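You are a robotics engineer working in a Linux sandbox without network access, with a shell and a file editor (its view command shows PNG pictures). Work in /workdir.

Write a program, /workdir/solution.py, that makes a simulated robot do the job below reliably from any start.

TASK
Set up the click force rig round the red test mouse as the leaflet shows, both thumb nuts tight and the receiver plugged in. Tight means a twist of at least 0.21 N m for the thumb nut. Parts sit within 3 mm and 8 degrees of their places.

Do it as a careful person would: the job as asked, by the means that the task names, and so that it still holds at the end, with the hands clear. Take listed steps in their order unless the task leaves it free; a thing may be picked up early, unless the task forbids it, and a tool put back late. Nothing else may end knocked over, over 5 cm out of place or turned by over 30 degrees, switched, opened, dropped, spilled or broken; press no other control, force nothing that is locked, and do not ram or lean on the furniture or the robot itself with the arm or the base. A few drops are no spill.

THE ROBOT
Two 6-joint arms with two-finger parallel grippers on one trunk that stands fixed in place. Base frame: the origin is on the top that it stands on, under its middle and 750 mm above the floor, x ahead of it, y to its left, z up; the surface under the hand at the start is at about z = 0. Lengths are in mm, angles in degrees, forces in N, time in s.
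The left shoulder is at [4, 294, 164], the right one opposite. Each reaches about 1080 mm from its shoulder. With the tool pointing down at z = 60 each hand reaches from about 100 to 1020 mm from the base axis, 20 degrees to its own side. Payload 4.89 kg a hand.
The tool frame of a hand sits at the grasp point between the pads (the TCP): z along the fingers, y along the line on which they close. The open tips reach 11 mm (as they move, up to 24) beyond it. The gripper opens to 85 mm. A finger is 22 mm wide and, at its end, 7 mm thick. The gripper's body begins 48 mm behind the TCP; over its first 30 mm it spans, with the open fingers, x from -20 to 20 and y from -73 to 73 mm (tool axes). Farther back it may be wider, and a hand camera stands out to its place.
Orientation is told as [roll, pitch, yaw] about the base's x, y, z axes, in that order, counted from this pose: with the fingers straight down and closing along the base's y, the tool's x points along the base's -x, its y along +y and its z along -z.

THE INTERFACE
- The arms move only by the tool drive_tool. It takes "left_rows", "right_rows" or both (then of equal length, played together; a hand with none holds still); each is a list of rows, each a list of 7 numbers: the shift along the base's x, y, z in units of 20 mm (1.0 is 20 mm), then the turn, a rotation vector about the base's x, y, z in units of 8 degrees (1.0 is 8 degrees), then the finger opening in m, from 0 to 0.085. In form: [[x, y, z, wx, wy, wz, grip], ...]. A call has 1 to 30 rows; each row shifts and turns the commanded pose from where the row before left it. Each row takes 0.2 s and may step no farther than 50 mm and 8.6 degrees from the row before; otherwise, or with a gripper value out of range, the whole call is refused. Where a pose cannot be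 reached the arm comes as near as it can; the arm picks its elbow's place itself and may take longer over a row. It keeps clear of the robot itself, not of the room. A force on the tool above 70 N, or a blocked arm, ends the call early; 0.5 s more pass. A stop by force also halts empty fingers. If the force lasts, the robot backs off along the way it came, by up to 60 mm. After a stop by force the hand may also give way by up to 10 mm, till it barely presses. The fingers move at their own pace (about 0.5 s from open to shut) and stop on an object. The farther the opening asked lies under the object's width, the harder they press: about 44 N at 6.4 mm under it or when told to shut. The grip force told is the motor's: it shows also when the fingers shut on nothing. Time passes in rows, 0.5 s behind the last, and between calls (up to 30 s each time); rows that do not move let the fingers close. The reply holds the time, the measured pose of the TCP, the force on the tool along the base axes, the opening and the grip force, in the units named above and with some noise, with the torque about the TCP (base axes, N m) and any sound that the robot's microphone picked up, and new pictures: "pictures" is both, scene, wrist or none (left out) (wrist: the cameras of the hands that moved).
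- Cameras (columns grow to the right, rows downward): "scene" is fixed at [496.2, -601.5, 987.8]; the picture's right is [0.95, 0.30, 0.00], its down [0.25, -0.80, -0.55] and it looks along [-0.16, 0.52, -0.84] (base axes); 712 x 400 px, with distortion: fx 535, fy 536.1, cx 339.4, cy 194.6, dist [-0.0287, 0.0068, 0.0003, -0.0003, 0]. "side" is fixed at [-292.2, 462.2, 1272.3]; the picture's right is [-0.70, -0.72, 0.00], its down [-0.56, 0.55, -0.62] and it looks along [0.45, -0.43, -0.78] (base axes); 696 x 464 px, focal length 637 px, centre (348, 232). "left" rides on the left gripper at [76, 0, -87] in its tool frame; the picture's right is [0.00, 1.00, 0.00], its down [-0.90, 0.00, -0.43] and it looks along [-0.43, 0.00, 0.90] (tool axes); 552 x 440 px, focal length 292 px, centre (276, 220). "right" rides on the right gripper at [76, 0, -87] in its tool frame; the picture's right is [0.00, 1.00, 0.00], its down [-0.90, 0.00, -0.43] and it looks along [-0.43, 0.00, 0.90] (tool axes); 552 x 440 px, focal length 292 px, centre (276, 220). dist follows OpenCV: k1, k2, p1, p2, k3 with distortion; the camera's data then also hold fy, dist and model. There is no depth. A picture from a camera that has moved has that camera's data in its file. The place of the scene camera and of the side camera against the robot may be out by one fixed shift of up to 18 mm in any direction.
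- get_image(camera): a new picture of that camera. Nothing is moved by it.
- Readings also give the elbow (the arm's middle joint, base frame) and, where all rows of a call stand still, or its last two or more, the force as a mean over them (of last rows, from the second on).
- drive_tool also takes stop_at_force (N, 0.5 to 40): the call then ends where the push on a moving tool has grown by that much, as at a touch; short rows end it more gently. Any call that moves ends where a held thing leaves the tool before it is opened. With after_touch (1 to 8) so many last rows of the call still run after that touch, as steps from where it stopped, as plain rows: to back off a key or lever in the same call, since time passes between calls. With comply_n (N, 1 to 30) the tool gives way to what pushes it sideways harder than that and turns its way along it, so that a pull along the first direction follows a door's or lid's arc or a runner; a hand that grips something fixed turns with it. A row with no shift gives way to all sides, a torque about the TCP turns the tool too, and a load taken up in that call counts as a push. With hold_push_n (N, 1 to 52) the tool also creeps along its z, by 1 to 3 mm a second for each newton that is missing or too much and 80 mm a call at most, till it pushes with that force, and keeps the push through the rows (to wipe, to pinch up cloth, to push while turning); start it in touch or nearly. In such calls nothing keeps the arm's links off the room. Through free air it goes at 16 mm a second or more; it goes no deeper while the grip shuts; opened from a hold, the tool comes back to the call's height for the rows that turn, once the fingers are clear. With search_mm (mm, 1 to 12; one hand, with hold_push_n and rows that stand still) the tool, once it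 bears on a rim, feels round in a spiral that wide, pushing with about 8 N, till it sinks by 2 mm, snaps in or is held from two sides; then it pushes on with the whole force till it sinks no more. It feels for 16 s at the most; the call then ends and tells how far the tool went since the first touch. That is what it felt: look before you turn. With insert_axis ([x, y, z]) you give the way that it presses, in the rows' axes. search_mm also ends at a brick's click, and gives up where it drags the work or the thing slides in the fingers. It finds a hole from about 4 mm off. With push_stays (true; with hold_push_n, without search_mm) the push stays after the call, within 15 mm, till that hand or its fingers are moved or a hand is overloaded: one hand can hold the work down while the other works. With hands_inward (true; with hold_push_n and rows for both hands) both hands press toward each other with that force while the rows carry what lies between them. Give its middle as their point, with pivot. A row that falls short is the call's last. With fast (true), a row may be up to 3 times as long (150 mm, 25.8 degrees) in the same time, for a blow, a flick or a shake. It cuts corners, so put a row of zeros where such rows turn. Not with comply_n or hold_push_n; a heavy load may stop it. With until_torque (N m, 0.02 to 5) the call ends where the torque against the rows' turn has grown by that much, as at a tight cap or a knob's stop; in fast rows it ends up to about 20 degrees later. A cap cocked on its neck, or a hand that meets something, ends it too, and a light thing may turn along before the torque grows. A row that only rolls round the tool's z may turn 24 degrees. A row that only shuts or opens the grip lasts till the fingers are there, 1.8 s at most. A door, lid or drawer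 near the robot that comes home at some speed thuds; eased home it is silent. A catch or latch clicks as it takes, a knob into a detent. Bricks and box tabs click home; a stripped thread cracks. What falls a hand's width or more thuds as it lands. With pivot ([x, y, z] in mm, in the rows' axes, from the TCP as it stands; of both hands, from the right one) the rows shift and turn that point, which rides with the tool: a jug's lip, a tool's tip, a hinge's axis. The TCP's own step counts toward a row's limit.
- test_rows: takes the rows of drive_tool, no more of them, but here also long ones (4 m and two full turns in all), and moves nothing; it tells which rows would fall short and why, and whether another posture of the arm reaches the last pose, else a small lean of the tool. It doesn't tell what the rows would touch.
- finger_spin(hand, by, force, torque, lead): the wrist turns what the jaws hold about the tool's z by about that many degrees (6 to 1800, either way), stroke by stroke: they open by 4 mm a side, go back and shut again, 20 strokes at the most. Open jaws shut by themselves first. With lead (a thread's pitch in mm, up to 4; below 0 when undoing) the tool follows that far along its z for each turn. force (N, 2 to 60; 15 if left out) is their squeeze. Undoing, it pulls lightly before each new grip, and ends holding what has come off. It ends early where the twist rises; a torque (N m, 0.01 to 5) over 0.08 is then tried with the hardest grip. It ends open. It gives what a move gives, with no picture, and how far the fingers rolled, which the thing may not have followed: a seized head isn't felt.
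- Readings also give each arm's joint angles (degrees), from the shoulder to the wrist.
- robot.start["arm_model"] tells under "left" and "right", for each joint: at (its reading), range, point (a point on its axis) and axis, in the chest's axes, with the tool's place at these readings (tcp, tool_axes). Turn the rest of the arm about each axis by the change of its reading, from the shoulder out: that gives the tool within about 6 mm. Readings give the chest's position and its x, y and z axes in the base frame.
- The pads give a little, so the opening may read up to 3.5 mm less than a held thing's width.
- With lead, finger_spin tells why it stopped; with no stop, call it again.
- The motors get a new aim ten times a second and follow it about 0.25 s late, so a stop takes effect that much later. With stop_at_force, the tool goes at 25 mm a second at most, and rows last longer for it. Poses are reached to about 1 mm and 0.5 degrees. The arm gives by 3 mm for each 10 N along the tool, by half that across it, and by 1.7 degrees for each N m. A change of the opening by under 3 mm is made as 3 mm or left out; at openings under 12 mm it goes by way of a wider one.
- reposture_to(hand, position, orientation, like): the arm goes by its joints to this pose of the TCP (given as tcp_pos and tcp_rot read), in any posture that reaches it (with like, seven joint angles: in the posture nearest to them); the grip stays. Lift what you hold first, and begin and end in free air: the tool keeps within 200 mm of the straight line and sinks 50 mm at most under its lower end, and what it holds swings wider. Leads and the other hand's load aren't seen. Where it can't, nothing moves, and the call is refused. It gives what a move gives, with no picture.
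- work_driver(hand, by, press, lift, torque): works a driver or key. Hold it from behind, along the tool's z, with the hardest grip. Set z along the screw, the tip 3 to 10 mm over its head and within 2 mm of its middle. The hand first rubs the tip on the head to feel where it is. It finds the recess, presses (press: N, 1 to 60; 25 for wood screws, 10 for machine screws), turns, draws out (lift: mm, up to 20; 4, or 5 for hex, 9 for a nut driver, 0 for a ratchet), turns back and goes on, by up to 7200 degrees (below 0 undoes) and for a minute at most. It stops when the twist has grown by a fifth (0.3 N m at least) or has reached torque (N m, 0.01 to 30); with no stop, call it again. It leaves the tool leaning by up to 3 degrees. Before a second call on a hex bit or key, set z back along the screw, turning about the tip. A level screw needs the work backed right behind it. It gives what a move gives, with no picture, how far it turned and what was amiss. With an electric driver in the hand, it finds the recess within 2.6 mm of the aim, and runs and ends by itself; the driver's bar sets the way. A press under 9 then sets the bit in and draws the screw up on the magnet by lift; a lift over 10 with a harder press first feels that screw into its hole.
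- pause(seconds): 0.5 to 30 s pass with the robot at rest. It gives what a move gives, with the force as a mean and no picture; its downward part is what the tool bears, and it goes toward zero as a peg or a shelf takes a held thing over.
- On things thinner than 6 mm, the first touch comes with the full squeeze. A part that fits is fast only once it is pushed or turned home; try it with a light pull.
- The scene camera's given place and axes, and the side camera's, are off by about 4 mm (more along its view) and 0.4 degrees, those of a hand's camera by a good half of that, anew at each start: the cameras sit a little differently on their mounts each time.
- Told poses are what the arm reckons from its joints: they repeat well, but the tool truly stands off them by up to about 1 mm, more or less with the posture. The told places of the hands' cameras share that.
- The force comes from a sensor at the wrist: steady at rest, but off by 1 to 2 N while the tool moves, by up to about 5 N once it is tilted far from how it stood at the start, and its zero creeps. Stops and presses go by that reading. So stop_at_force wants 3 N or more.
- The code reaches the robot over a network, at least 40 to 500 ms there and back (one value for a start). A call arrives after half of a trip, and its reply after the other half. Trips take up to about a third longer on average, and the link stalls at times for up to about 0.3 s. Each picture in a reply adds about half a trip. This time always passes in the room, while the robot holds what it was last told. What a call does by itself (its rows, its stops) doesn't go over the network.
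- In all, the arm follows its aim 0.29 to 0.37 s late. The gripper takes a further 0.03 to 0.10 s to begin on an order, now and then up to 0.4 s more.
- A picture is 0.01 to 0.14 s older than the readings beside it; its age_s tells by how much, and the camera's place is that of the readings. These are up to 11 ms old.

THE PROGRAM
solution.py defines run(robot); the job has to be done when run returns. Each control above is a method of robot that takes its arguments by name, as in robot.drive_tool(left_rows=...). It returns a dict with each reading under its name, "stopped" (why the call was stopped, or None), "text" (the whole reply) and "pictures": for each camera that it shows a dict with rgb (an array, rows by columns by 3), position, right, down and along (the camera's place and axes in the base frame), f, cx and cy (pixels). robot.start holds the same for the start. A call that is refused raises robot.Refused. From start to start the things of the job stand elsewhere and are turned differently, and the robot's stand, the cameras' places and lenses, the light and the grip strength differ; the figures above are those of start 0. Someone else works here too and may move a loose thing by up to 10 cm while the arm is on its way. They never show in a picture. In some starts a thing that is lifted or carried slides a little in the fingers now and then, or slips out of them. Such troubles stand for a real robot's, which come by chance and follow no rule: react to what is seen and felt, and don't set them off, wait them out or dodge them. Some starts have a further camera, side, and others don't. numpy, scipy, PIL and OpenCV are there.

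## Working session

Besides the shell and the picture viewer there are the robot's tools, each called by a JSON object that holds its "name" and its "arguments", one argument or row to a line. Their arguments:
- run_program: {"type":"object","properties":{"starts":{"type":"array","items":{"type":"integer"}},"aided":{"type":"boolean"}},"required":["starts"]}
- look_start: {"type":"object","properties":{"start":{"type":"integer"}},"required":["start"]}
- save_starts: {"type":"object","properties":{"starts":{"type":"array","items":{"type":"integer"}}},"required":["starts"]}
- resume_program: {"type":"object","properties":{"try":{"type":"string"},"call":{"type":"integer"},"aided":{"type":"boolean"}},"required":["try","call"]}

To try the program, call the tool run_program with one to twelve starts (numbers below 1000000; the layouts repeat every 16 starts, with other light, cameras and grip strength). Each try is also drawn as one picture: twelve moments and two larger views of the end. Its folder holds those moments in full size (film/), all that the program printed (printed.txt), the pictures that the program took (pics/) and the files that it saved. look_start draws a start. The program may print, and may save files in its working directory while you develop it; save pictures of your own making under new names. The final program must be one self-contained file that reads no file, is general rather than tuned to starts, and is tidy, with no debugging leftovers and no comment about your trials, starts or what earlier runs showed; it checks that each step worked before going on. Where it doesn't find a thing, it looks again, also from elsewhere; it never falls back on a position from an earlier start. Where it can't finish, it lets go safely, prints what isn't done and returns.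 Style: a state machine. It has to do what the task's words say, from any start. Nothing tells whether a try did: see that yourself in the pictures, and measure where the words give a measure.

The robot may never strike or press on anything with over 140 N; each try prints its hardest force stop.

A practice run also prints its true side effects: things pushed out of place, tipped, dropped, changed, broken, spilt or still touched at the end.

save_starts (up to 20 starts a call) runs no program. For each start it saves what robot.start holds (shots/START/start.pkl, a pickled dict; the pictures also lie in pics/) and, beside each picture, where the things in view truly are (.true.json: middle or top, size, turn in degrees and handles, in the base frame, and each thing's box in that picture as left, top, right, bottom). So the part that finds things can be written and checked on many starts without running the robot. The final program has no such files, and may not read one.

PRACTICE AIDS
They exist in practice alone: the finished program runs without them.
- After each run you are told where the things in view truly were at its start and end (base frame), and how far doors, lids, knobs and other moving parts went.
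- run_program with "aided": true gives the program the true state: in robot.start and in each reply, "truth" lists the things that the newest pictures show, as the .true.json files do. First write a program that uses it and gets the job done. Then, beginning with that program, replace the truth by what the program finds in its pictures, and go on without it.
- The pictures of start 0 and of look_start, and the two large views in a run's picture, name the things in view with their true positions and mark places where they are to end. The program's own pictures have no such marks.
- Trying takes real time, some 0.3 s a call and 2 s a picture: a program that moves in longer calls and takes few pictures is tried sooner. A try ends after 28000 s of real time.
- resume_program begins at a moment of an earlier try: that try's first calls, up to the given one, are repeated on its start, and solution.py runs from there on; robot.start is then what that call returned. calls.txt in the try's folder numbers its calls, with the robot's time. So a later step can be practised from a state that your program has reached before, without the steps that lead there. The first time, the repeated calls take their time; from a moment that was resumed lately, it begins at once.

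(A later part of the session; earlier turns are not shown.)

```bash
cd /workdir && cat src/50_hand.py src/60_planning.py
```

```text
# ---------------------------------------------------------------------------- one hand

class Hand:
    """Drives one arm, and keeps its commanded pose (aim), its latest readings and what it holds (load, grip)."""
    PARKS = ((50, 350, 340), (25, 420, 400), (0, 460, 420), (75, 350, 340), (-20, 460, 420))  # swing, reach, height

    def __init__(self, robot, side):
        self.robot, self.side, self.other = robot, side, None
        self.linkage = Linkage(robot.start["arm_model"][side], robot.start["chest position"])
        self.outward, self.camera = -self.linkage.sense, Camera()
        self.load, self.grip = None, None
        self.read(robot.start)
        self.aim, self.opening = self.pose, WIDE_OPEN
        self.parks = [shift(self.linkage.foot * (1, 1, 0)) @ turn(Z, self.outward * swing)
                      @ tool_pose((out, -self.outward * Linkage.SIDESTEP, height)) for swing, out, height in self.PARKS]
        self.parked_balls = [self.balls(park) for park in self.parks]
        self.unreachable = []

    def read(self, reply):
        self.reply = reply
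        self.pose = shift(reply[self.side + "_tcp_pos"])
        told = Rotation.from_euler("xyz", reply[self.side + "_tcp_rot"], degrees=True)
        self.pose[:3, :3] = told.as_matrix() @ np.diag([-1.0, 1.0, -1.0])
        self.gap = float(np.clip(reply[self.side + "_finger_gap"], 0, WIDE_OPEN))
        self.force = np.array(reply.get(self.side + "_mean force", reply[self.side + "_force"]), float)
        self.torque = np.array(reply[self.side + "_torque"], float)
        if self.load:
            self.load.pose = self.pose @ self.grip

    def balls(self, pose=None, limbs=("shoulder", "upper", "fore", "wrist", "hand")):
        solved = self.linkage.solve((self.pose if pose is None else pose)[None], self.gap)[1]
        return np.vstack([solved[limb][0] for limb in limbs])

    def line(self, start, end, step=30.0):
        """Poses one row apart, rolling the way round that the last joint allows."""
        tilt = np.cross(start[:3, 2], end[:3, 2])
        tilt = unit(tilt) * np.degrees(np.arctan2(np.linalg.norm(tilt), start[:3, 2] @ end[:3, 2]))
        roll = rotation_between(turn(tilt) @ start, end) @ end[:3, 2]

        def spaced(roll):
            count = int(np.ceil(max(distance(start, end) / step, np.hypot(np.linalg.norm(tilt), roll) / 8.3, 1)))
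            poses = np.array([turn(tilt, k / count) @ start @ turn(Z, roll * k / count) for k in range(count + 1)])
            poses[:, :3, 3] = np.linspace(start[:3, 3], end[:3, 3], count + 1)
            return poses

        poses = spaced(roll)
        last_joint = np.unwrap(self.linkage.solve(poses, 0)[0][:, 5], period=360)
        surplus = 360 * np.round(last_joint[-1] / 360)
        return list((spaced(roll - self.linkage.sense * surplus) if surplus else poses)[1:])

    def rows(self, poses):
        return {self.side + "_rows": [[*((end[:3, 3] - start[:3, 3]) / 20).tolist(),
                                       *(rotation_between(start, end) / 8).tolist(), self.opening / 1000]
                                      for start, end in zip([self.aim, *poses], poses)]}

    def drive(self, poses, look=False, **options):
        """Plays the poses as rows; returns False where the arm ended before the last."""
        for first in range(0, len(poses), 30):
            batch = poses[first:first + 30]
            if look and first + 30 >= len(poses):
                options["pictures"] = "wrist"
            self.read(self.robot.drive_tool(**self.rows(batch), **options))
            if self.reply["stopped"] or "out of reach" in self.reply["text"]:
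                self.aim = self.pose
                return False
            self.aim = batch[-1]
        return True

    def follow(self, poses):
        if not self.drive(poses):
            raise Trouble(f"the {self.side} arm stopped on its way: {self.reply['stopped'] or 'out of reach'}")

    def move(self, pose, step=30.0):
        self.follow(self.line(self.aim, pose, step))

    def settle(self, pose):
        """Moves to the pose, and takes out what the readings say that the arm stays off it."""
        self.move(pose)
        for _ in range(2):
            if distance(self.pose, pose) > 0.35 or np.linalg.norm(rotation_between(self.pose, pose)) > 0.3:
                self.aim = self.pose
                self.move(pose)

    def feel(self, pose, force, step=1.5):
        """Creeps toward the pose; returns whether something stopped the hand."""
        return not self.drive(self.line(self.aim, pose, step), stop_at_force=force)

    def set_fingers(self, opening):
        self.opening = float(np.clip(opening, 0, WIDE_OPEN))
        self.drive([self.aim] * 2)

    def look(self):
        picture = self.robot.get_image(camera=self.side)["pictures"][self.side]
        balls = np.vstack([self.balls(limbs=("shoulder", "upper", "fore")), self.other.balls(), MAST_POLE])
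        view = View(picture, self.camera, self.pose[:3, 3], self.gap, balls)
        if self.load:
            self.load.pose = view.tool @ self.grip
        return view


# ---------------------------------------------------------------------------- keeping clear

def extents(poses, boxes):
    """Lowest and highest corners, poses by boxes, of the upright boxes round the boxes that each pose carries."""
    middles = np.einsum("nij,bj->nbi", poses[:, :3, :3], boxes.mean(axis=1)) + poses[:, None, :3, 3]
    halves = np.einsum("nij,bj->nbi", np.abs(poses[:, :3, :3]), (boxes[:, 1] - boxes[:, 0]) / 2)
    return middles - halves, middles + halves


def lowest(poses, boxes):
    return extents(poses, boxes)[0][..., 2].min(axis=1)


def least_distance(points, poses, boxes, limit):
    """For each pose, how near the points come to the boxes that it carries, up to the limit."""
    def between(points, lows, highs):
        low, high = lows.reshape(-1, 3).min(axis=0) - limit, highs.reshape(-1, 3).max(axis=0) + limit
        for axis in (2, 1, 0):
            points = points[(points[:, axis] > low[axis]) & (points[:, axis] < high[axis])]
        return points

    least = np.full(len(poses), float(limit))
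    for first in range(0, len(poses), 6):
        batch = slice(first, first + 6)
        lows, highs = extents(poses[batch], boxes)
        around = between(points, lows, highs)
        for index, (low, high) in enumerate(boxes if len(around) else ()):
            near = between(around, lows[:, index], highs[:, index])
            if len(near):
                local = (near - poses[batch, None, :3, 3]) @ poses[batch, :3, :3]
                over = np.maximum(np.abs(local - (low + high) / 2) - (high - low) / 2, 0)
                least[batch] = np.minimum(least[batch], np.sqrt(np.einsum("npi,npi->np", over, over).min(axis=1)))
    return least


class Space:
    """Tells how much room an arm has among the things as they are now, and finds ways through them."""
    BERTH, CRUISE = 14.0, 52.0

    def __init__(self, scene, leave_out=None):
        self.leaflet = scene.fittings.get("leaflet")
        self.skin = np.vstack([apply(thing.pose, thing.shape.skin) for thing in scene.things if thing is not leave_out])
        self.tall = cKDTree(self.skin[self.skin[:, 2] > 45][::5])

    def arm_room(self, hand, poses, gap, others):
        """For each pose, the room to spare: to the arm's limits, itself and tall things, then to each other arm pose."""
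        joints, limbs = hand.linkage.solve(poses, gap)
        low, high = hand.linkage.limits.T
        body, arm, tip, whole = (np.concatenate([limbs[name] for name in names], axis=1) for names in (
            ("shoulder", "upper"), ("fore", "wrist"), ("wrist", "hand"), ("upper", "fore", "wrist", "hand")))
        room = [4 * np.minimum(joints - low - 6, high - joints - 6).min(axis=1), 4 * (joints[:, 2] - 22),
                4 * (68 - np.abs(joints[:, 4] - 90)), ball_gap(tip, body) - 43, ball_gap(limbs["hand"], limbs["fore"]) - 10,
                ball_gap(whole, MAST_POLE) - 22, (arm[..., 2] - arm[..., 3]).min(axis=1) - 60,
                (self.tall.query(arm[..., :3], distance_upper_bound=90)[0] - arm[..., 3]).min(axis=1) - 12]
        if self.leaflet:
            room.append(BENCH_DEPTH - (apply(inverse(self.leaflet.pose), tip[..., :3])[..., 0] + tip[..., 3]).max(axis=1))
        return np.array([np.min(room, axis=0)] + [ball_gap(whole, balls) - 40 for balls in others])

    def finger_room(self, poses, width, opening):
        """For each pose, how near the hand comes to other things while it comes down and shuts."""
        boxes = hand_boxes(opening)
        skin = self.skin[self.skin[:, 2] > lowest(poses, hand_boxes(width)).min() - 1.2]
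        room = [least_distance(skin, poses, hand_boxes(width)[:4], 10.0), lowest(poses, boxes[4:]) - 4,
                least_distance(self.skin, poses, boxes[-4:], 14.0) - 4]
        return np.min(room + [least_distance(skin, raised(poses, lift), boxes, 10.0) for lift in (0, 28, 56)], axis=0)

    def travel_room(self, hand, poses):
        """The room to spare for moving at speed: well off all things, and higher than any loose part stands."""
        poses = np.array(poses)
        room = list(self.arm_room(hand, poses, hand.gap, [hand.other.balls()]))
        moving = [(poses, hand_boxes(hand.gap))] + ([(poses @ hand.grip, hand.load.shape.boxes)] if hand.load else [])
        for carriers, boxes in moving:
            room += [least_distance(self.skin, carriers, boxes, self.BERTH) - self.BERTH, lowest(carriers, boxes) - self.CRUISE]
        return np.array(room)

    def waypoints(self, hand, start, goal):
        """Poses that a way might lead through: over its ends, and scattered between them."""
        random, floor = np.random.default_rng(0), max(start[2, 3], goal[2, 3])
        poses = [raised(pose, floor + lift - pose[2, 3]) for pose in (start, goal) for lift in (1, 25, 50, 85, 130, 200)]
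        for spread in np.geomspace(25, 200, 70):
            share = random.choice([0, 1, random.random()])
            point = start[:3, 3] * (1 - share) + goal[:3, 3] * share + random.normal(0, spread, 3)
            point = np.clip(point, (120, -620, min(start[2, 3], goal[2, 3])), (620, 620, 420))
            like = start if random.random() > share else goal
            poses.append(shift(point - like[:3, 3]) @ like if random.random() < 0.7
                         else tool_pose(point, hand.linkage.easy_yaw(point) + random.uniform(-120, 120)))
        return np.array(poses)

    def route(self, hand, goal):
        """The rows of a low and short way to the goal that nowhere has less room than its ends, or None."""
        ends = self.travel_room(hand, [hand.aim, goal])
        if ends[:2, 1].min() < -6 or ends[2, 1] < 0.5 - self.BERTH:
            return None
        needed = np.minimum(ends.min(axis=1, keepdims=True), 0) - 0.4
        direct = hand.line(hand.aim, goal)
        if (self.travel_room(hand, direct) >= needed).all():
            return direct
        nodes = self.waypoints(hand, hand.aim, goal)
        nodes = np.array([hand.aim, goal, *nodes[(self.travel_room(hand, nodes) >= needed).all(axis=0)]])
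        points, rolls = nodes[:, :3, 3], hand.linkage.solve(nodes, hand.gap)[0][:, 5]
        costs = np.linalg.norm((points[:, None] - points) * (1, 1, 2), axis=2) + 0.5 * np.abs(rolls[:, None] - rolls) + 15
        legs = {}
        while len(legs) < 250:
            before, way = dijkstra(costs, indices=0, return_predecessors=True)[1], [1]
            while way[0] > 0:
                way.insert(0, before[way[0]])
            if way[0] < 0:
                break
            for leg in zip(way, way[1:]):
                if leg not in legs:
                    legs[leg] = hand.line(*nodes[list(leg)])
                    blocked = (self.travel_room(hand, legs[leg]) < needed).any(axis=0)
                    if blocked.any():
                        costs += 40 * (costs > 0) * passes_near(points, legs[leg][blocked.argmax()][:3, 3], 25)
                        costs[leg] = 0
                        break
            else:
                return [pose for leg in zip(way, way[1:]) for pose in legs[leg]]
        return None


def passes_near(points, spot, radius):
    """For each pair of points, whether the line between them passes within the radius of the spot."""
    lines, offsets = points - points[:, None], (spot - points)[:, None]
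    share = np.clip((lines * offsets).sum(axis=2) / ((lines ** 2).sum(axis=2) + 1e-9), 0, 1)
    return np.linalg.norm(offsets - share[..., None] * lines, axis=2) < radius


# ---------------------------------------------------------------------------- planning

def lookouts(hand):
    """Poses from which the hand's camera overlooks its half of the bench."""
    side = hand.outward
    return [tool_pose((x, side * y, 260), side * yaw, 10)
            for x, y, yaw in ((330, 470, 90), (330, 260, 90), (150, 110, 0), (340, 40, 0))]


@dataclass(eq=False)
class Step:
    """One part's place in the rig's frame, how far it slides down to get there, and the step whose part guides it."""
    name: str
    kind: str
    seat: np.ndarray
    depth: float
    guide: "Step" = None
    short: float = 0.0  # how far above its seat the hand's way down ends
    part: Thing = None
    failures: int = 0


def leaflet_steps():
    steps = [Step(f"locating pin {n}", "pin", shift(*at, PLATE_TOP - 9), 9) for n, at in enumerate(PIN_HOLES, 1)]
    steps += [Step("receiver", "receiver", shift(*SOCKET, SOCKET_TOP - 11), 11),
              Step("mouse", "mouse", shift(-2.7, 0, PLATE_TOP), 19)]
    steps += [Step(f"spacer {n}", "spacer", shift(*at, PLATE_TOP), POST_TOP - PLATE_TOP) for n, at in enumerate(POSTS, 1)]
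    bridge = Step("bridge", "bridge", upright((25, 0, 54), 90), POST_TOP - 54)
    steps.append(bridge)
    steps += [Step(f"thumb nut {n}", "nut", shift(*at, 66), POST_TOP - 66, short=8.6) for n, at in enumerate(POSTS, 1)]
    guides = [bridge, bridge]
    for kind, z, depth, short in (("bush", 55, 11, 0), ("plunger", 40, 35, 1.5), ("weight", 84.3, 24.7, 1.2)):
        guides = [Step(f"{kind} {n + 1}", kind, shift(*GUIDES[n], z), depth, guides[n], short) for n in range(2)]
        steps += guides
    return steps


def same_poses(kind, pose):
    """The poses that a part in this pose cannot be told from, as far as they have its y axis about level."""
    part, middle = PARTS[kind], shift(SHAPES[kind].centre)
    poses = [pose]
    if part.reversible:
        poses = [option for option in (pose, pose @ middle @ turn(Y, 180) @ inverse(middle)) if option[2, 2] > -0.3]
    if part.symmetry or abs(pose[2, 2]) > 0.999:
        return [option @ turn(Z, spin) for option in poses for spin in np.arange(0, 360, part.symmetry or 15)]
    return [option @ turn(Z, heading(option[2]) + spin) for option in poses for spin in (0, 180)]


def by_attitude(kind, poses, costs):
    """The poses and all that look the same, with their costs, in groups that have the same side of the part up."""
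    groups = {}
    for pose, cost in zip(poses, costs):
        for option in same_poses(kind, pose):
            groups.setdefault(tuple(option[2, :3].round(2)), []).append((option, cost))
    return [tuple(np.array(column) for column in zip(*group)) for group in groups.values()]


def attitude_in_hand(hold, up, lean):
    """How a part is turned in the tool frame if it is taken with this lean while this side of it is up."""
    across = unit(np.cross(up, hold.closing))
    attitude = np.eye(4)
    attitude[:3, :3] = across, hold.closing, np.cross(across, hold.closing)
    return turn(Y, -lean) @ attitude


def grip_for(kind, hold, attitude, floors):
    """The part's pose in the tool frame that keeps the pads above the floors, and how much of the hold they then cover."""
    tip, face = tip_reach(hold.width), apply(attitude, hold.face)
    corners = rectangle(11, hold.width / 2 + 7, tip)
    offsets = np.mgrid[-16:16.1:0.5, 0:1, 5:35:0.5].reshape(3, -1).T - face.mean(axis=0)
    for up, height in floors + hold.floors:
        in_hand = apply(attitude, up)
        offsets = offsets[(corners @ in_hand).min() - offsets @ in_hand - (SHAPES[kind].points @ up).min() >= height]
    if not len(offsets):
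        return None, 0.0
    x, _, z = np.moveaxis(face + offsets[:, None], -1, 0)
    held = np.clip(np.minimum(11 - np.abs(x), tip - z), 0, 1).mean(axis=1)
    best = (held - 0.002 * np.abs(x.mean(axis=1)) + 0.001 * z.mean(axis=1)).argmax()
    return shift(offsets[best]) @ attitude, held[best]


@dataclass
class Stance:
    """A pose of the tool at a part, the opening of its fingers there, and how awkward that is."""
    pose: np.ndarray
    opening: float
    cost: float


@dataclass
class Plan:
    """How to take a part and where to put it: on its seat, or on the bench to be taken anew."""
    hand: Hand
    thing: Thing
    hold: Hold
    grip: np.ndarray
    pick: Stance
    put: Stance
    seats: bool
    cost: float


class Planner:
    """Chooses the hand, the grip and the tool's poses for one loose part."""
    LEANS = (0, 15, -15, 30, -30, 36, -35, 41, -40, 45, 50)
    HOVER, CLEARANCE = 58.0, 1.6

    def __init__(self, scene, hands, thing):
        self.scene, self.hands, self.thing = scene, hands, thing
        self.part, self.space = PARTS[thing.kind], Space(scene, leave_out=thing)

    def arm_costs(self, hand, poses, width):
        room = np.minimum(*(self.space.arm_room(hand, raised(poses, lift), width, hand.other.parked_balls)
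                            for lift in (0, self.HOVER)))
        room = np.minimum(room[0], room[1:].max(axis=0))
        for pose in hand.unreachable:
            room[np.abs((poses - pose) / (0.3, 0.3, 0.3, 25)).max(axis=(1, 2)) < 1] = -1
        roll = hand.linkage.solve(poses, width)[0][:, 5]
        change = np.minimum(np.abs(poses - hand.aim)[:, :3, :3].max(axis=(1, 2)), 0.3)
        return np.where(room > 0, 2 * np.exp(-np.abs(room) / 12), np.inf) + (roll / 200) ** 2 + change

    def stances(self, poses, width, margins, hands, extra=0.0):
        """For each hand, a stance for each of these poses; the fingers open by the first margin that has room."""
        arm_costs = {hand: self.arm_costs(hand, poses, width) + extra for hand in hands}
        costs, openings = np.full(len(poses), np.inf), np.zeros(len(poses))
        for margin in margins:
            tight, opening = 0.5 * (margins[0] - margin), min(width + 2 * margin, WIDE_OPEN)
            open_to_question = np.isfinite(np.min(list(arm_costs.values()), axis=0)) & (costs > tight + 0.5)
            if open_to_question.any():
                room = self.space.finger_room(poses[open_to_question], width, opening)
                trial = np.full(len(poses), np.inf)
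                trial[open_to_question] = np.where(room > 0.7, 12 / (1 + np.abs(room)) - 12 / 11, np.inf) + tight
                openings[trial < costs], costs = opening, np.minimum(costs, trial)
        return {hand: [Stance(*values) for values in zip(poses, openings, costs + arm_costs[hand])] for hand in hands}

    def best_stances(self, *arguments):
        best = {hand: min(stances, key=lambda stance: stance.cost) for hand, stances in self.stances(*arguments).items()}
        return {hand: stance for hand, stance in best.items() if np.isfinite(stance.cost)}

    def plan_for(self, goals, costs, clearance, seats):
        """The best way to bring the part into one of the goal poses with one grip, or None."""
        kind, options, best = self.thing.kind, [], None
        for hold, (starts, _), ends, lean in itertools.product(
                self.part.holds, by_attitude(kind, [self.thing.pose], [0.0]),
                by_attitude(kind, goals, costs), self.LEANS):
            if max(abs(poses[0, 2, :3] @ hold.closing) for poses in (starts, ends[0])) < 0.4 and not (seats and hold.penalty):
                attitude = attitude_in_hand(hold, starts[0, 2, :3], lean)
                put_lean = heading(apply(attitude, ends[0][0, 2, :3])[::-2] * (-1, 1))
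                if abs(put_lean) < 1 if seats and kind in ("nut", "receiver") else -46 < put_lean < 56:
                    cost = 0.07 * max(abs(lean), abs(put_lean)) + 0.03 * max(-lean, 0) + hold.penalty
                    options.append((cost, hold, attitude, starts, ends))
        for cost, hold, attitude, starts, (ends, end_costs) in sorted(options, key=lambda option: option[0]):
            lower = None
            for height in (self.CLEARANCE, 8, PLATE_TOP + 2, RACK_TOP + 2):
                grip, held = grip_for(kind, hold, attitude, ((starts[0, 2, :3], height), (ends[0, 2, :3], clearance)))
                if held < 0.22 or (best and best.cost < cost + 5 * (1 - held) + 1):
                    break
                if np.array_equal(grip, lower):
                    continue
                lower = grip
                picks = self.best_stances(starts @ inverse(grip), hold.width, (7, 4.5, 2.5), self.hands)
                puts = picks and self.best_stances(raised(ends @ inverse(grip), max(1 - clearance, 0)), hold.width,
                                                   (5, 3.5), list(picks), end_costs)
                for hand, put in puts.items():
                    total = cost + 5 * (1 - held) + picks[hand].cost + put.cost + distance(hand.aim, picks[hand].pose) / 800
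                    if best is None or total < best.cost:
                        best = Plan(hand, self.thing, hold, grip, picks[hand], put, seats, total)
        return best

    def free_spots(self):
        """A few places on the bench, far from all things and from each other, with a cost for each."""
        plate, feet = self.scene.fittings["plate"], [hand.linkage.foot + circle(150) for hand in self.hands]
        spots = apply(plate.pose, np.mgrid[-220:180:20, -380:400:20, 0:1].reshape(3, -1).T)
        spots = spots[spots[:, 0] > 110]
        room = cKDTree(np.vstack([self.space.skin, *feet])[:, :2]).query(spots[:, :2])[0] - self.thing.shape.radius
        merit = np.minimum(room, 70) - 0.08 * np.linalg.norm(spots - plate.centre, axis=1)
        chosen = []
        for index in np.argsort(-merit):
            if room[index] > 12 and len(chosen) < 8 and all(np.linalg.norm(spots[index] - spot) > 70 for spot, _ in chosen):
                chosen.append((spots[index], (merit.max() - merit[index]) / 25))
        return chosen

    def set_down_plan(self, tilt):
        """The best way to set the part down at this tilt where it is easy to take again, if lying from its top end."""
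        places = list(itertools.product(self.free_spots(), range(0, 360, 30) if tilt or self.part.symmetry else [0]))
        again = np.array([upright(spot, yaw) @ (tool_pose((25, 0, 28), 0, 45) if tilt else tool_pose((0, 0, 28)))
                          for (spot, _), yaw in places])
        costs = np.min([[stance.cost for stance in stances]
                        for stances in self.stances(again, 20.0, (7,), self.hands).values()], axis=0)
        costs += [cost for (_, cost), _ in places]
        goals = np.array([resting_pose(self.thing.kind, tilt, yaw, spot) for (spot, _), yaw in places])
        clearance = -3.0 if self.thing.tilt > 135 > tilt else self.CLEARANCE
        return self.plan_for(goals[np.isfinite(costs)], costs[np.isfinite(costs)] - costs.min(), clearance, False)

    def plan(self, seat):
        """Straight to the seat if that can be done, else to the bench: nearer to upright, or just to a freer place."""
        plan = self.plan_for([seat], [0.0], self.part.sunk + self.CLEARANCE, True)
        resting = min(self.part.tilts, key=lambda tilt: abs(tilt - self.thing.tilt))
        for tilt in dict.fromkeys([90 if resting == 180 else self.part.tilts[0], resting]):
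            plan = plan or self.set_down_plan(tilt)
        return plan
```

```bash
cd /workdir && cat src/70_job.py
```

```text
# ---------------------------------------------------------------------------- the job

def tool_for(hand, goal):
    """The tool pose, turned as little as may be, that brings the hand's load to the goal."""
    held, part = hand.aim @ hand.grip, PARTS[hand.load.kind]
    tilt = np.cross(held[:3, 2], goal[:3, 2])
    held = turn(unit(tilt), np.degrees(np.arctan2(np.linalg.norm(tilt), held[:3, 2] @ goal[:3, 2]))) @ held
    if part.symmetry:
        held = held @ turn(Z, wrapped(rotation_between(held, goal) @ goal[:3, 2], part.symmetry))
    held[:3, 3] = goal[:3, 3]
    return held @ inverse(hand.grip)


class Job:
    """A state machine: each state is a method that returns the next state, or None at the end."""
    PATIENCE = 9

    def __init__(self, robot):
        self.robot, self.scene, self.steps = robot, Scene(), leaflet_steps()
        self.hands = [Hand(robot, side) for side in ("left", "right")]
        self.hands[0].other, self.hands[1].other = self.hands[::-1]
        self.step, self.plan, self.hand = self.steps[0], None, self.hands[0]
        self.goal, self.mouth, self.last_seen = None, None, np.zeros(3)

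    def run(self, state=None):
        state = state or self.survey
        while state:
            note(self, state.__name__)  # DEV
            try:
                state = state()
            except (Trouble, self.robot.Refused) as trouble:
                print(f"{self.step.name}: {trouble}")
                note(self, 'TROUBLE', trouble)  # DEV
                self.step.failures += 1
                state = self.recover if self.step.failures < self.PATIENCE else None

    # ------------------------------------------------------------------------ moving and looking

    def go(self, hand, goal):
        """Moves the hand along a clear way; returns False where there is none."""
        if np.allclose(hand.aim, goal):
            return True
        poses = Space(self.scene).route(hand, goal)
        if poses:
            hand.follow(poses)
        return bool(poses)

    def reach(self, hand, goal, *later):
        """Like go, but first parks the other arm clear of the goal and of the later poses."""
        other = hand.other
        own, *room = Space(self.scene).arm_room(hand, np.array([goal, *later]), hand.gap, other.parked_balls).min(axis=1)
        for index in np.argsort(-np.minimum(room, 30), kind="stable"):
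            if min(own + 6, room[index]) > 0:
                parked = self.go(other, other.parks[index]) or (self.rest(hand) and self.go(other, other.parks[index]))
                if parked and self.go(hand, goal):
                    return True
        return False

    def look_at(self, spot, height, turned=0.0):
        """A view of the spot from above, in a list; an empty one where no hand gets there."""
        for hand in sorted(self.hands, key=lambda hand: np.linalg.norm(hand.aim[:3, 3] - spot)):
            for yaw in hand.linkage.easy_yaw(spot) + turned + np.array([0, 60, -60, 120, -120, 180]):
                if self.reach(hand, upright(spot, yaw) @ tool_pose((60, 0, height), 0, 10)):
                    return [hand.look()]
        return []

    def look_from(self, hand, poses):
        return [hand.look() for pose in poses if self.go(hand, pose)]

    def rest(self, hand):
        return self.go(hand, hand.parks[0])

    def calibrate(self, hand):
        plate = self.scene.fittings["plate"]
        yaws = hand.linkage.easy_yaw(plate.centre) + np.array([-135, -45, 45, 135])
        views = self.look_from(hand, [upright(plate.pose[:3, 3], yaw) @ tool_pose((40, 0, height))
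                                      for yaw, height in zip(yaws, (150, 120, 150, 120))])
        for _ in range(2):
            hand.camera.mount_error, pose, misfit = calibrated_mount(plate, views, [])
            plate.pose = upright(pose[:3, 3], heading(pose[:3, 0]))
            for view in views:
                view.mask_robot()
        note(self, 'calib', hand.side, len(views), hand.camera.mount_error, pose[:3, 3], round(misfit, 2))  # DEV
        return views

    def look_twice(self, hand):
        """Views from either side of the hand's pose, which together tell depth."""
        views = self.look_from(hand, [hand.aim @ shift(0, aside, 0) for aside in (-28, 28)])
        return views if len(views) == 2 else views + self.look_from(hand, [raised(hand.aim, 25)])

    def rig_in(self, views):
        """The rig's pose as these views have it: the arm's readings are off by a little, differently in each posture."""
        plate = self.scene.fittings["plate"]
        found = fit(plate, views, sliding(X, Y, Z) + turning(plate, Z), 1.5, self.scene.things)
        note(self, ' rig', found.pose[:3, 3] - plate.pose[:3, 3], rotation_between(plate.pose, found.pose)[2], found.score, found.edges)  # DEV
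        if found.score < 0.2:
            raise Trouble("the base plate does not show where it was")
        return found.pose

    # ------------------------------------------------------------------------ states

    def survey(self):
        for hand in self.hands:
            hand.move(raised(hand.aim, max(340 - hand.aim[2, 3], 0)))
        for hand in self.hands * 2:
            self.rest(hand)
        views = {}
        for hand in self.hands:
            self.rest(hand.other)
            views[hand] = self.look_from(hand, lookouts(hand))
        fittings, both = self.scene.fittings, sum(views.values(), [])
        fittings["plate"] = find_by_holes("plate", PIN_HOLES, PLATE_TOP, both)
        fittings["leaflet"] = find_leaflet(both)
        for hand in self.hands[::-1]:
            self.rest(hand.other)
            views[hand] += self.calibrate(hand)
            corner = apply(fittings["leaflet"].pose, (50, 280 * hand.outward, 240))
            views[hand] += self.look_from(hand, [tool_pose(corner, 0, 10)])
            for view in views[hand]:
                view.place(hand.camera.mount_error)
                view.mask_robot()
        both = sum(views.values(), [])
        fittings["leaflet"] = find_leaflet(both)
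        self.scene.update(both)
        note(self, ' '.join(f'{t.kind[:4]}{t.score:.2f}' for t in sorted(self.scene.things, key=lambda t: t.kind)))  # DEV
        return self.choose

    def choose(self):
        """Takes up the leaflet's next open step, and picks a part and a plan for it."""
        open_steps = [step for step in self.steps if step.part is None]
        if not open_steps:
            return self.finish
        self.step = open_steps[0]
        seat = self.scene.fittings["plate"].pose @ self.step.seat
        candidates = [thing for thing in self.scene.loose if thing.kind == self.step.kind]
        for thing in sorted(candidates, key=lambda thing: thing.failures / 4 - thing.score):
            self.plan = Planner(self.scene, self.hands, thing).plan(seat)
            if self.plan:
                return self.approach
        return self.search

    def search(self):
        """Looks over the bench for a part, beginning where one was last seen."""
        known = sum(thing.kind == self.step.kind for thing in self.scene.loose)
        spots = np.mgrid[40:640:140, -560:561:160, 0:1].reshape(3, -1).T
        spots = sorted(spots, key=lambda spot: np.linalg.norm(spot - self.last_seen))
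        self.step.failures += 3
        for spot in [self.last_seen * (1, 1, 0), *spots]:
            self.scene.update(self.look_at(spot, 150, turned=40 * self.step.failures - 120))
            if sum(thing.kind == self.step.kind for thing in self.scene.loose) > known:
                self.step.failures -= 2
                break
        return self.choose if self.step.failures < self.PATIENCE else None

    def approach(self):
        """Brings the hand over the part, and makes sure from there that the plan still fits."""
        plan, hand = self.plan, self.plan.hand
        self.hand, hand.opening = hand, plan.pick.opening
        note(self, ' plan', hand.side, plan.thing.centre, plan.pick.pose[:3, 3], plan.grip[:3, 3], plan.seats, plan.cost, plan.pick.opening)  # DEV
        if not self.reach(hand, raised(plan.pick.pose, Planner.HOVER), plan.pick.pose, plan.put.pose):
            hand.unreachable.append(plan.pick.pose)
            raise Trouble("no clear way leads to the part")
        self.view = hand.look()
        self.scene.update([self.view])
        thing = self.scene.nearest(plan.thing, 15)
        if thing is None:
            raise Trouble("the part is no longer where it was seen")
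        self.plan = Planner(self.scene, self.hands, thing).plan(self.scene.fittings["plate"].pose @ self.step.seat)
        if self.plan is None:
            raise Trouble("there is no room to take the part")
        note(self, ' seen', thing.centre - plan.thing.centre, thing.score, thing.tilt)  # DEV
        if self.plan.hand is hand and np.linalg.norm(rotation_between(plan.pick.pose, self.plan.pick.pose)) < 20:
            return self.grasp
        self.step.failures += 0.5
        return self.approach

    def grasp(self):
        plan, hand = self.plan, self.hand
        thing, hand.opening = plan.thing, plan.pick.opening
        thing.failures += 1
        hand.settle(raised(plan.pick.pose, Planner.HOVER - 12))
        if hand.feel(plan.pick.pose, 8, step=4):
            raise Trouble("the fingers met something on their way down")
        hand.set_fingers(plan.hold.width - 9)
        note(self, ' shut', hand.gap, plan.hold.width, hand.pose[:3, 3] - plan.pick.pose[:3, 3], hand.force, hand.reply[hand.side + '_finger_force'])  # DEV
        if not -4.5 < hand.gap - plan.hold.width < 2:
            raise Trouble("the fingers did not close on the part")
        view = hand.look()
        self.scene.loose.remove(thing)
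        thing.pose = view.tool @ plan.grip
        thing.pose[2, 3] = (plan.pick.pose @ plan.grip)[2, 3]
        free = sliding(unit(np.cross(view.tool[:3, 1], Z))) + (turning(thing, Z) if thing.shape.radius > 30 else [])
        found = fit(thing, [view], free, 2, self.scene.things)
        hand.load, hand.grip = thing, inverse(view.tool) @ found.pose
        note(self, ' grip', hand.grip[:3, 3] - plan.grip[:3, 3], found.score, found.edges)  # DEV
        hand.move(raised(hand.aim, Planner.HOVER), step=12)
        return self.carry

    def carry(self):
        plan, hand = self.plan, self.hand
        self.goal = plan.put.pose @ plan.grip
        height = max(self.step.depth + 18, 56 - self.goal[2, 3]) if plan.seats else Planner.HOVER
        if not self.reach(hand, raised(plan.put.pose, height), plan.put.pose):
            raise Trouble("no clear way leads to the part's place")
        return self.align if plan.seats else self.set_down

    def check_grip(self, views):
        """Finds the load in the hand anew, in case it has slid, and then leaves it out of the views."""
        hand, view = self.hand, views[-1]
        found = fit(hand.load, [view], sliding(Z) + turning(hand.load, view.tool[:3, 1]), 9)
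        grip = inverse(view.tool) @ found.pose
        note(self, ' held', grip[:3, 3] - hand.grip[:3, 3], rotation_between(hand.grip, grip)[1], found.score, hand.gap)  # DEV
        if np.abs(apply(grip - hand.grip, hand.load.shape.points)).max() > 1.2:
            note(self, ' SLID')  # DEV
            hand.grip = grip
        for view in views:
            view.clear[view.silhouette([Thing(hand.load.kind, view.tool @ hand.grip)], margin=3)] = 0

    def align(self):
        hand, step = self.hand, self.step
        views = self.look_twice(hand)
        self.check_grip(views)
        rig = self.rig_in(views)
        self.goal = rig @ step.seat
        self.mouth = raised(self.goal, step.depth)
        if step.guide:
            guide = Thing(step.guide.kind, rig @ step.guide.seat)
            others = [thing for thing in self.scene.things if thing is not step.guide.part]
            free = sliding(X, Y, Z) + (turning(guide, X, Y) if guide.kind == "plunger" else [])
            found = fit(guide, views, free, 2, others, within=(self.mouth[:3, 3], 32))
            self.mouth[:3, 3] = apply(found.pose @ inverse(guide.pose), self.mouth[:3, 3])
            note(self, ' guide', self.mouth[:3, 3] - raised(self.goal, step.depth)[:3, 3], Thing('pin', found.pose).tilt, found.score, found.edges)  # DEV
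            self.goal[2, 3] = self.mouth[2, 3] - step.depth
            if guide.kind != "plunger":
                self.goal = raised(self.mouth, -step.depth)
        return self.insert

    def insert(self):
        hand, step = self.hand, self.step
        mouth, home = tool_for(hand, self.mouth), tool_for(hand, raised(self.goal, step.short))
        gentle, ahead = step.kind in ("plunger", "weight"), unit(np.cross(mouth[:3, 1], Z))
        for offset in (0, 1.2, -1.2) if gentle else (0,):
            entry = shift(offset * ahead) @ mouth
            hand.move(raised(entry, 14))
            hand.settle(raised(entry, 4))
            note(self, ' over', hand.pose[:3, 3] - hand.aim[:3, 3], rotation_between(hand.aim, hand.pose))  # DEV
            caught = hand.feel(raised(entry, -6), 3 if gentle else 5, 0.6 if gentle else 1.0)
            if not caught:
                break
        if not caught and step.depth > 15:
            caught = hand.feel(raised(home, 3), 5, 2.5)
        if not caught:
            hand.feel(raised(home, 0 if gentle else -1.5), 3.5, 0.7)
        note(self, ' down', caught, hand.pose[:3, 3] - home[:3, 3], hand.force)  # DEV
        if not gentle and (hand.pose[2, 3] - home[2, 3] > 1.8 or step.kind == "receiver"):
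            hand.drive([hand.aim] * 4, hold_push_n=28 if step.kind == "receiver" else 6, search_mm=3, insert_axis=[0, 0, -1])
            hand.aim = hand.pose
            note(self, ' search', hand.pose[:3, 3] - home[:3, 3], hand.force, said(hand))  # DEV
        if hand.pose[2, 3] - home[2, 3] > 2.2:
            raise Trouble("the part does not go home")
        return self.tighten if step.kind == "nut" else self.release

    def tighten(self):
        hand = self.hand
        for _ in range(4):
            hand.read(self.robot.finger_spin(hand=hand.side, by=1440, force=20, torque=0.3, lead=1.25))
            hand.aim, hand.opening = hand.pose, hand.gap
            note(self, ' spin', hand.pose[:3, 3], hand.gap, said(hand))  # DEV
            if hand.reply["stopped"]:
                break
        if "rose to the torque" not in (hand.reply["stopped"] or ""):
            raise Trouble("the nut did not come tight")
        return self.release

    def set_down(self):
        hand = self.hand
        self.check_grip([hand.look()])
        home = tool_for(hand, self.goal)
        hand.settle(raised(home, 45))
        hand.feel(raised(home, 4), 6, 4) or hand.feel(raised(home, -0.5), 3.5, 0.7)
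        note(self, ' down', hand.pose[:3, 3] - home[:3, 3], hand.force)  # DEV
        return self.release

    def release(self):
        hand, plan = self.hand, self.plan
        thing, hand.load = hand.load, None
        hand.set_fingers(max(plan.put.opening, hand.opening))
        hand.move(raised(hand.aim, Planner.HOVER), step=12)
        view = hand.look()
        if not plan.seats:
            thing.pose, thing.failures = self.goal, thing.failures - 1
            self.scene.loose.append(thing)
            self.scene.update([view])
            self.step.failures += 0.5
            return self.choose
        thing.pose = self.rig_in([view]) @ self.step.seat
        found = fit(thing, [view], sliding(Z, view.tool[:3, 1]), 5, self.scene.things)
        note(self, ' check', found.pose[:3, 3] - thing.pose[:3, 3], found.score, found.edges)  # DEV
        if found.score < 0.35 or distance(found.pose, thing.pose) > 3:
            raise Trouble("the part does not sit in its place")
        thing.pose = self.scene.fittings["plate"].pose @ self.step.seat
        self.step.part = thing
        self.scene.built.append(thing)
        return self.choose

    def recover(self):
        hand = self.hand
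        hand.read(self.robot.pause(seconds=1))
        self.last_seen = hand.pose[:3, 3]
        if hand.load and abs(hand.gap - self.plan.hold.width) < 4.5:
            hand.feel(raised(hand.aim, max(self.goal[2, 3] + self.step.depth + 18 - hand.load.pose[2, 3], 1)), 20, 5)
            return self.carry
        hand.load = None
        if self.plan:
            hand.set_fingers(self.plan.pick.opening)
        hand.move(raised(hand.aim, Planner.HOVER))
        self.scene.update([hand.look()])
        return self.choose

    def finish(self):
        for hand in self.hands:
            self.rest(hand)
```

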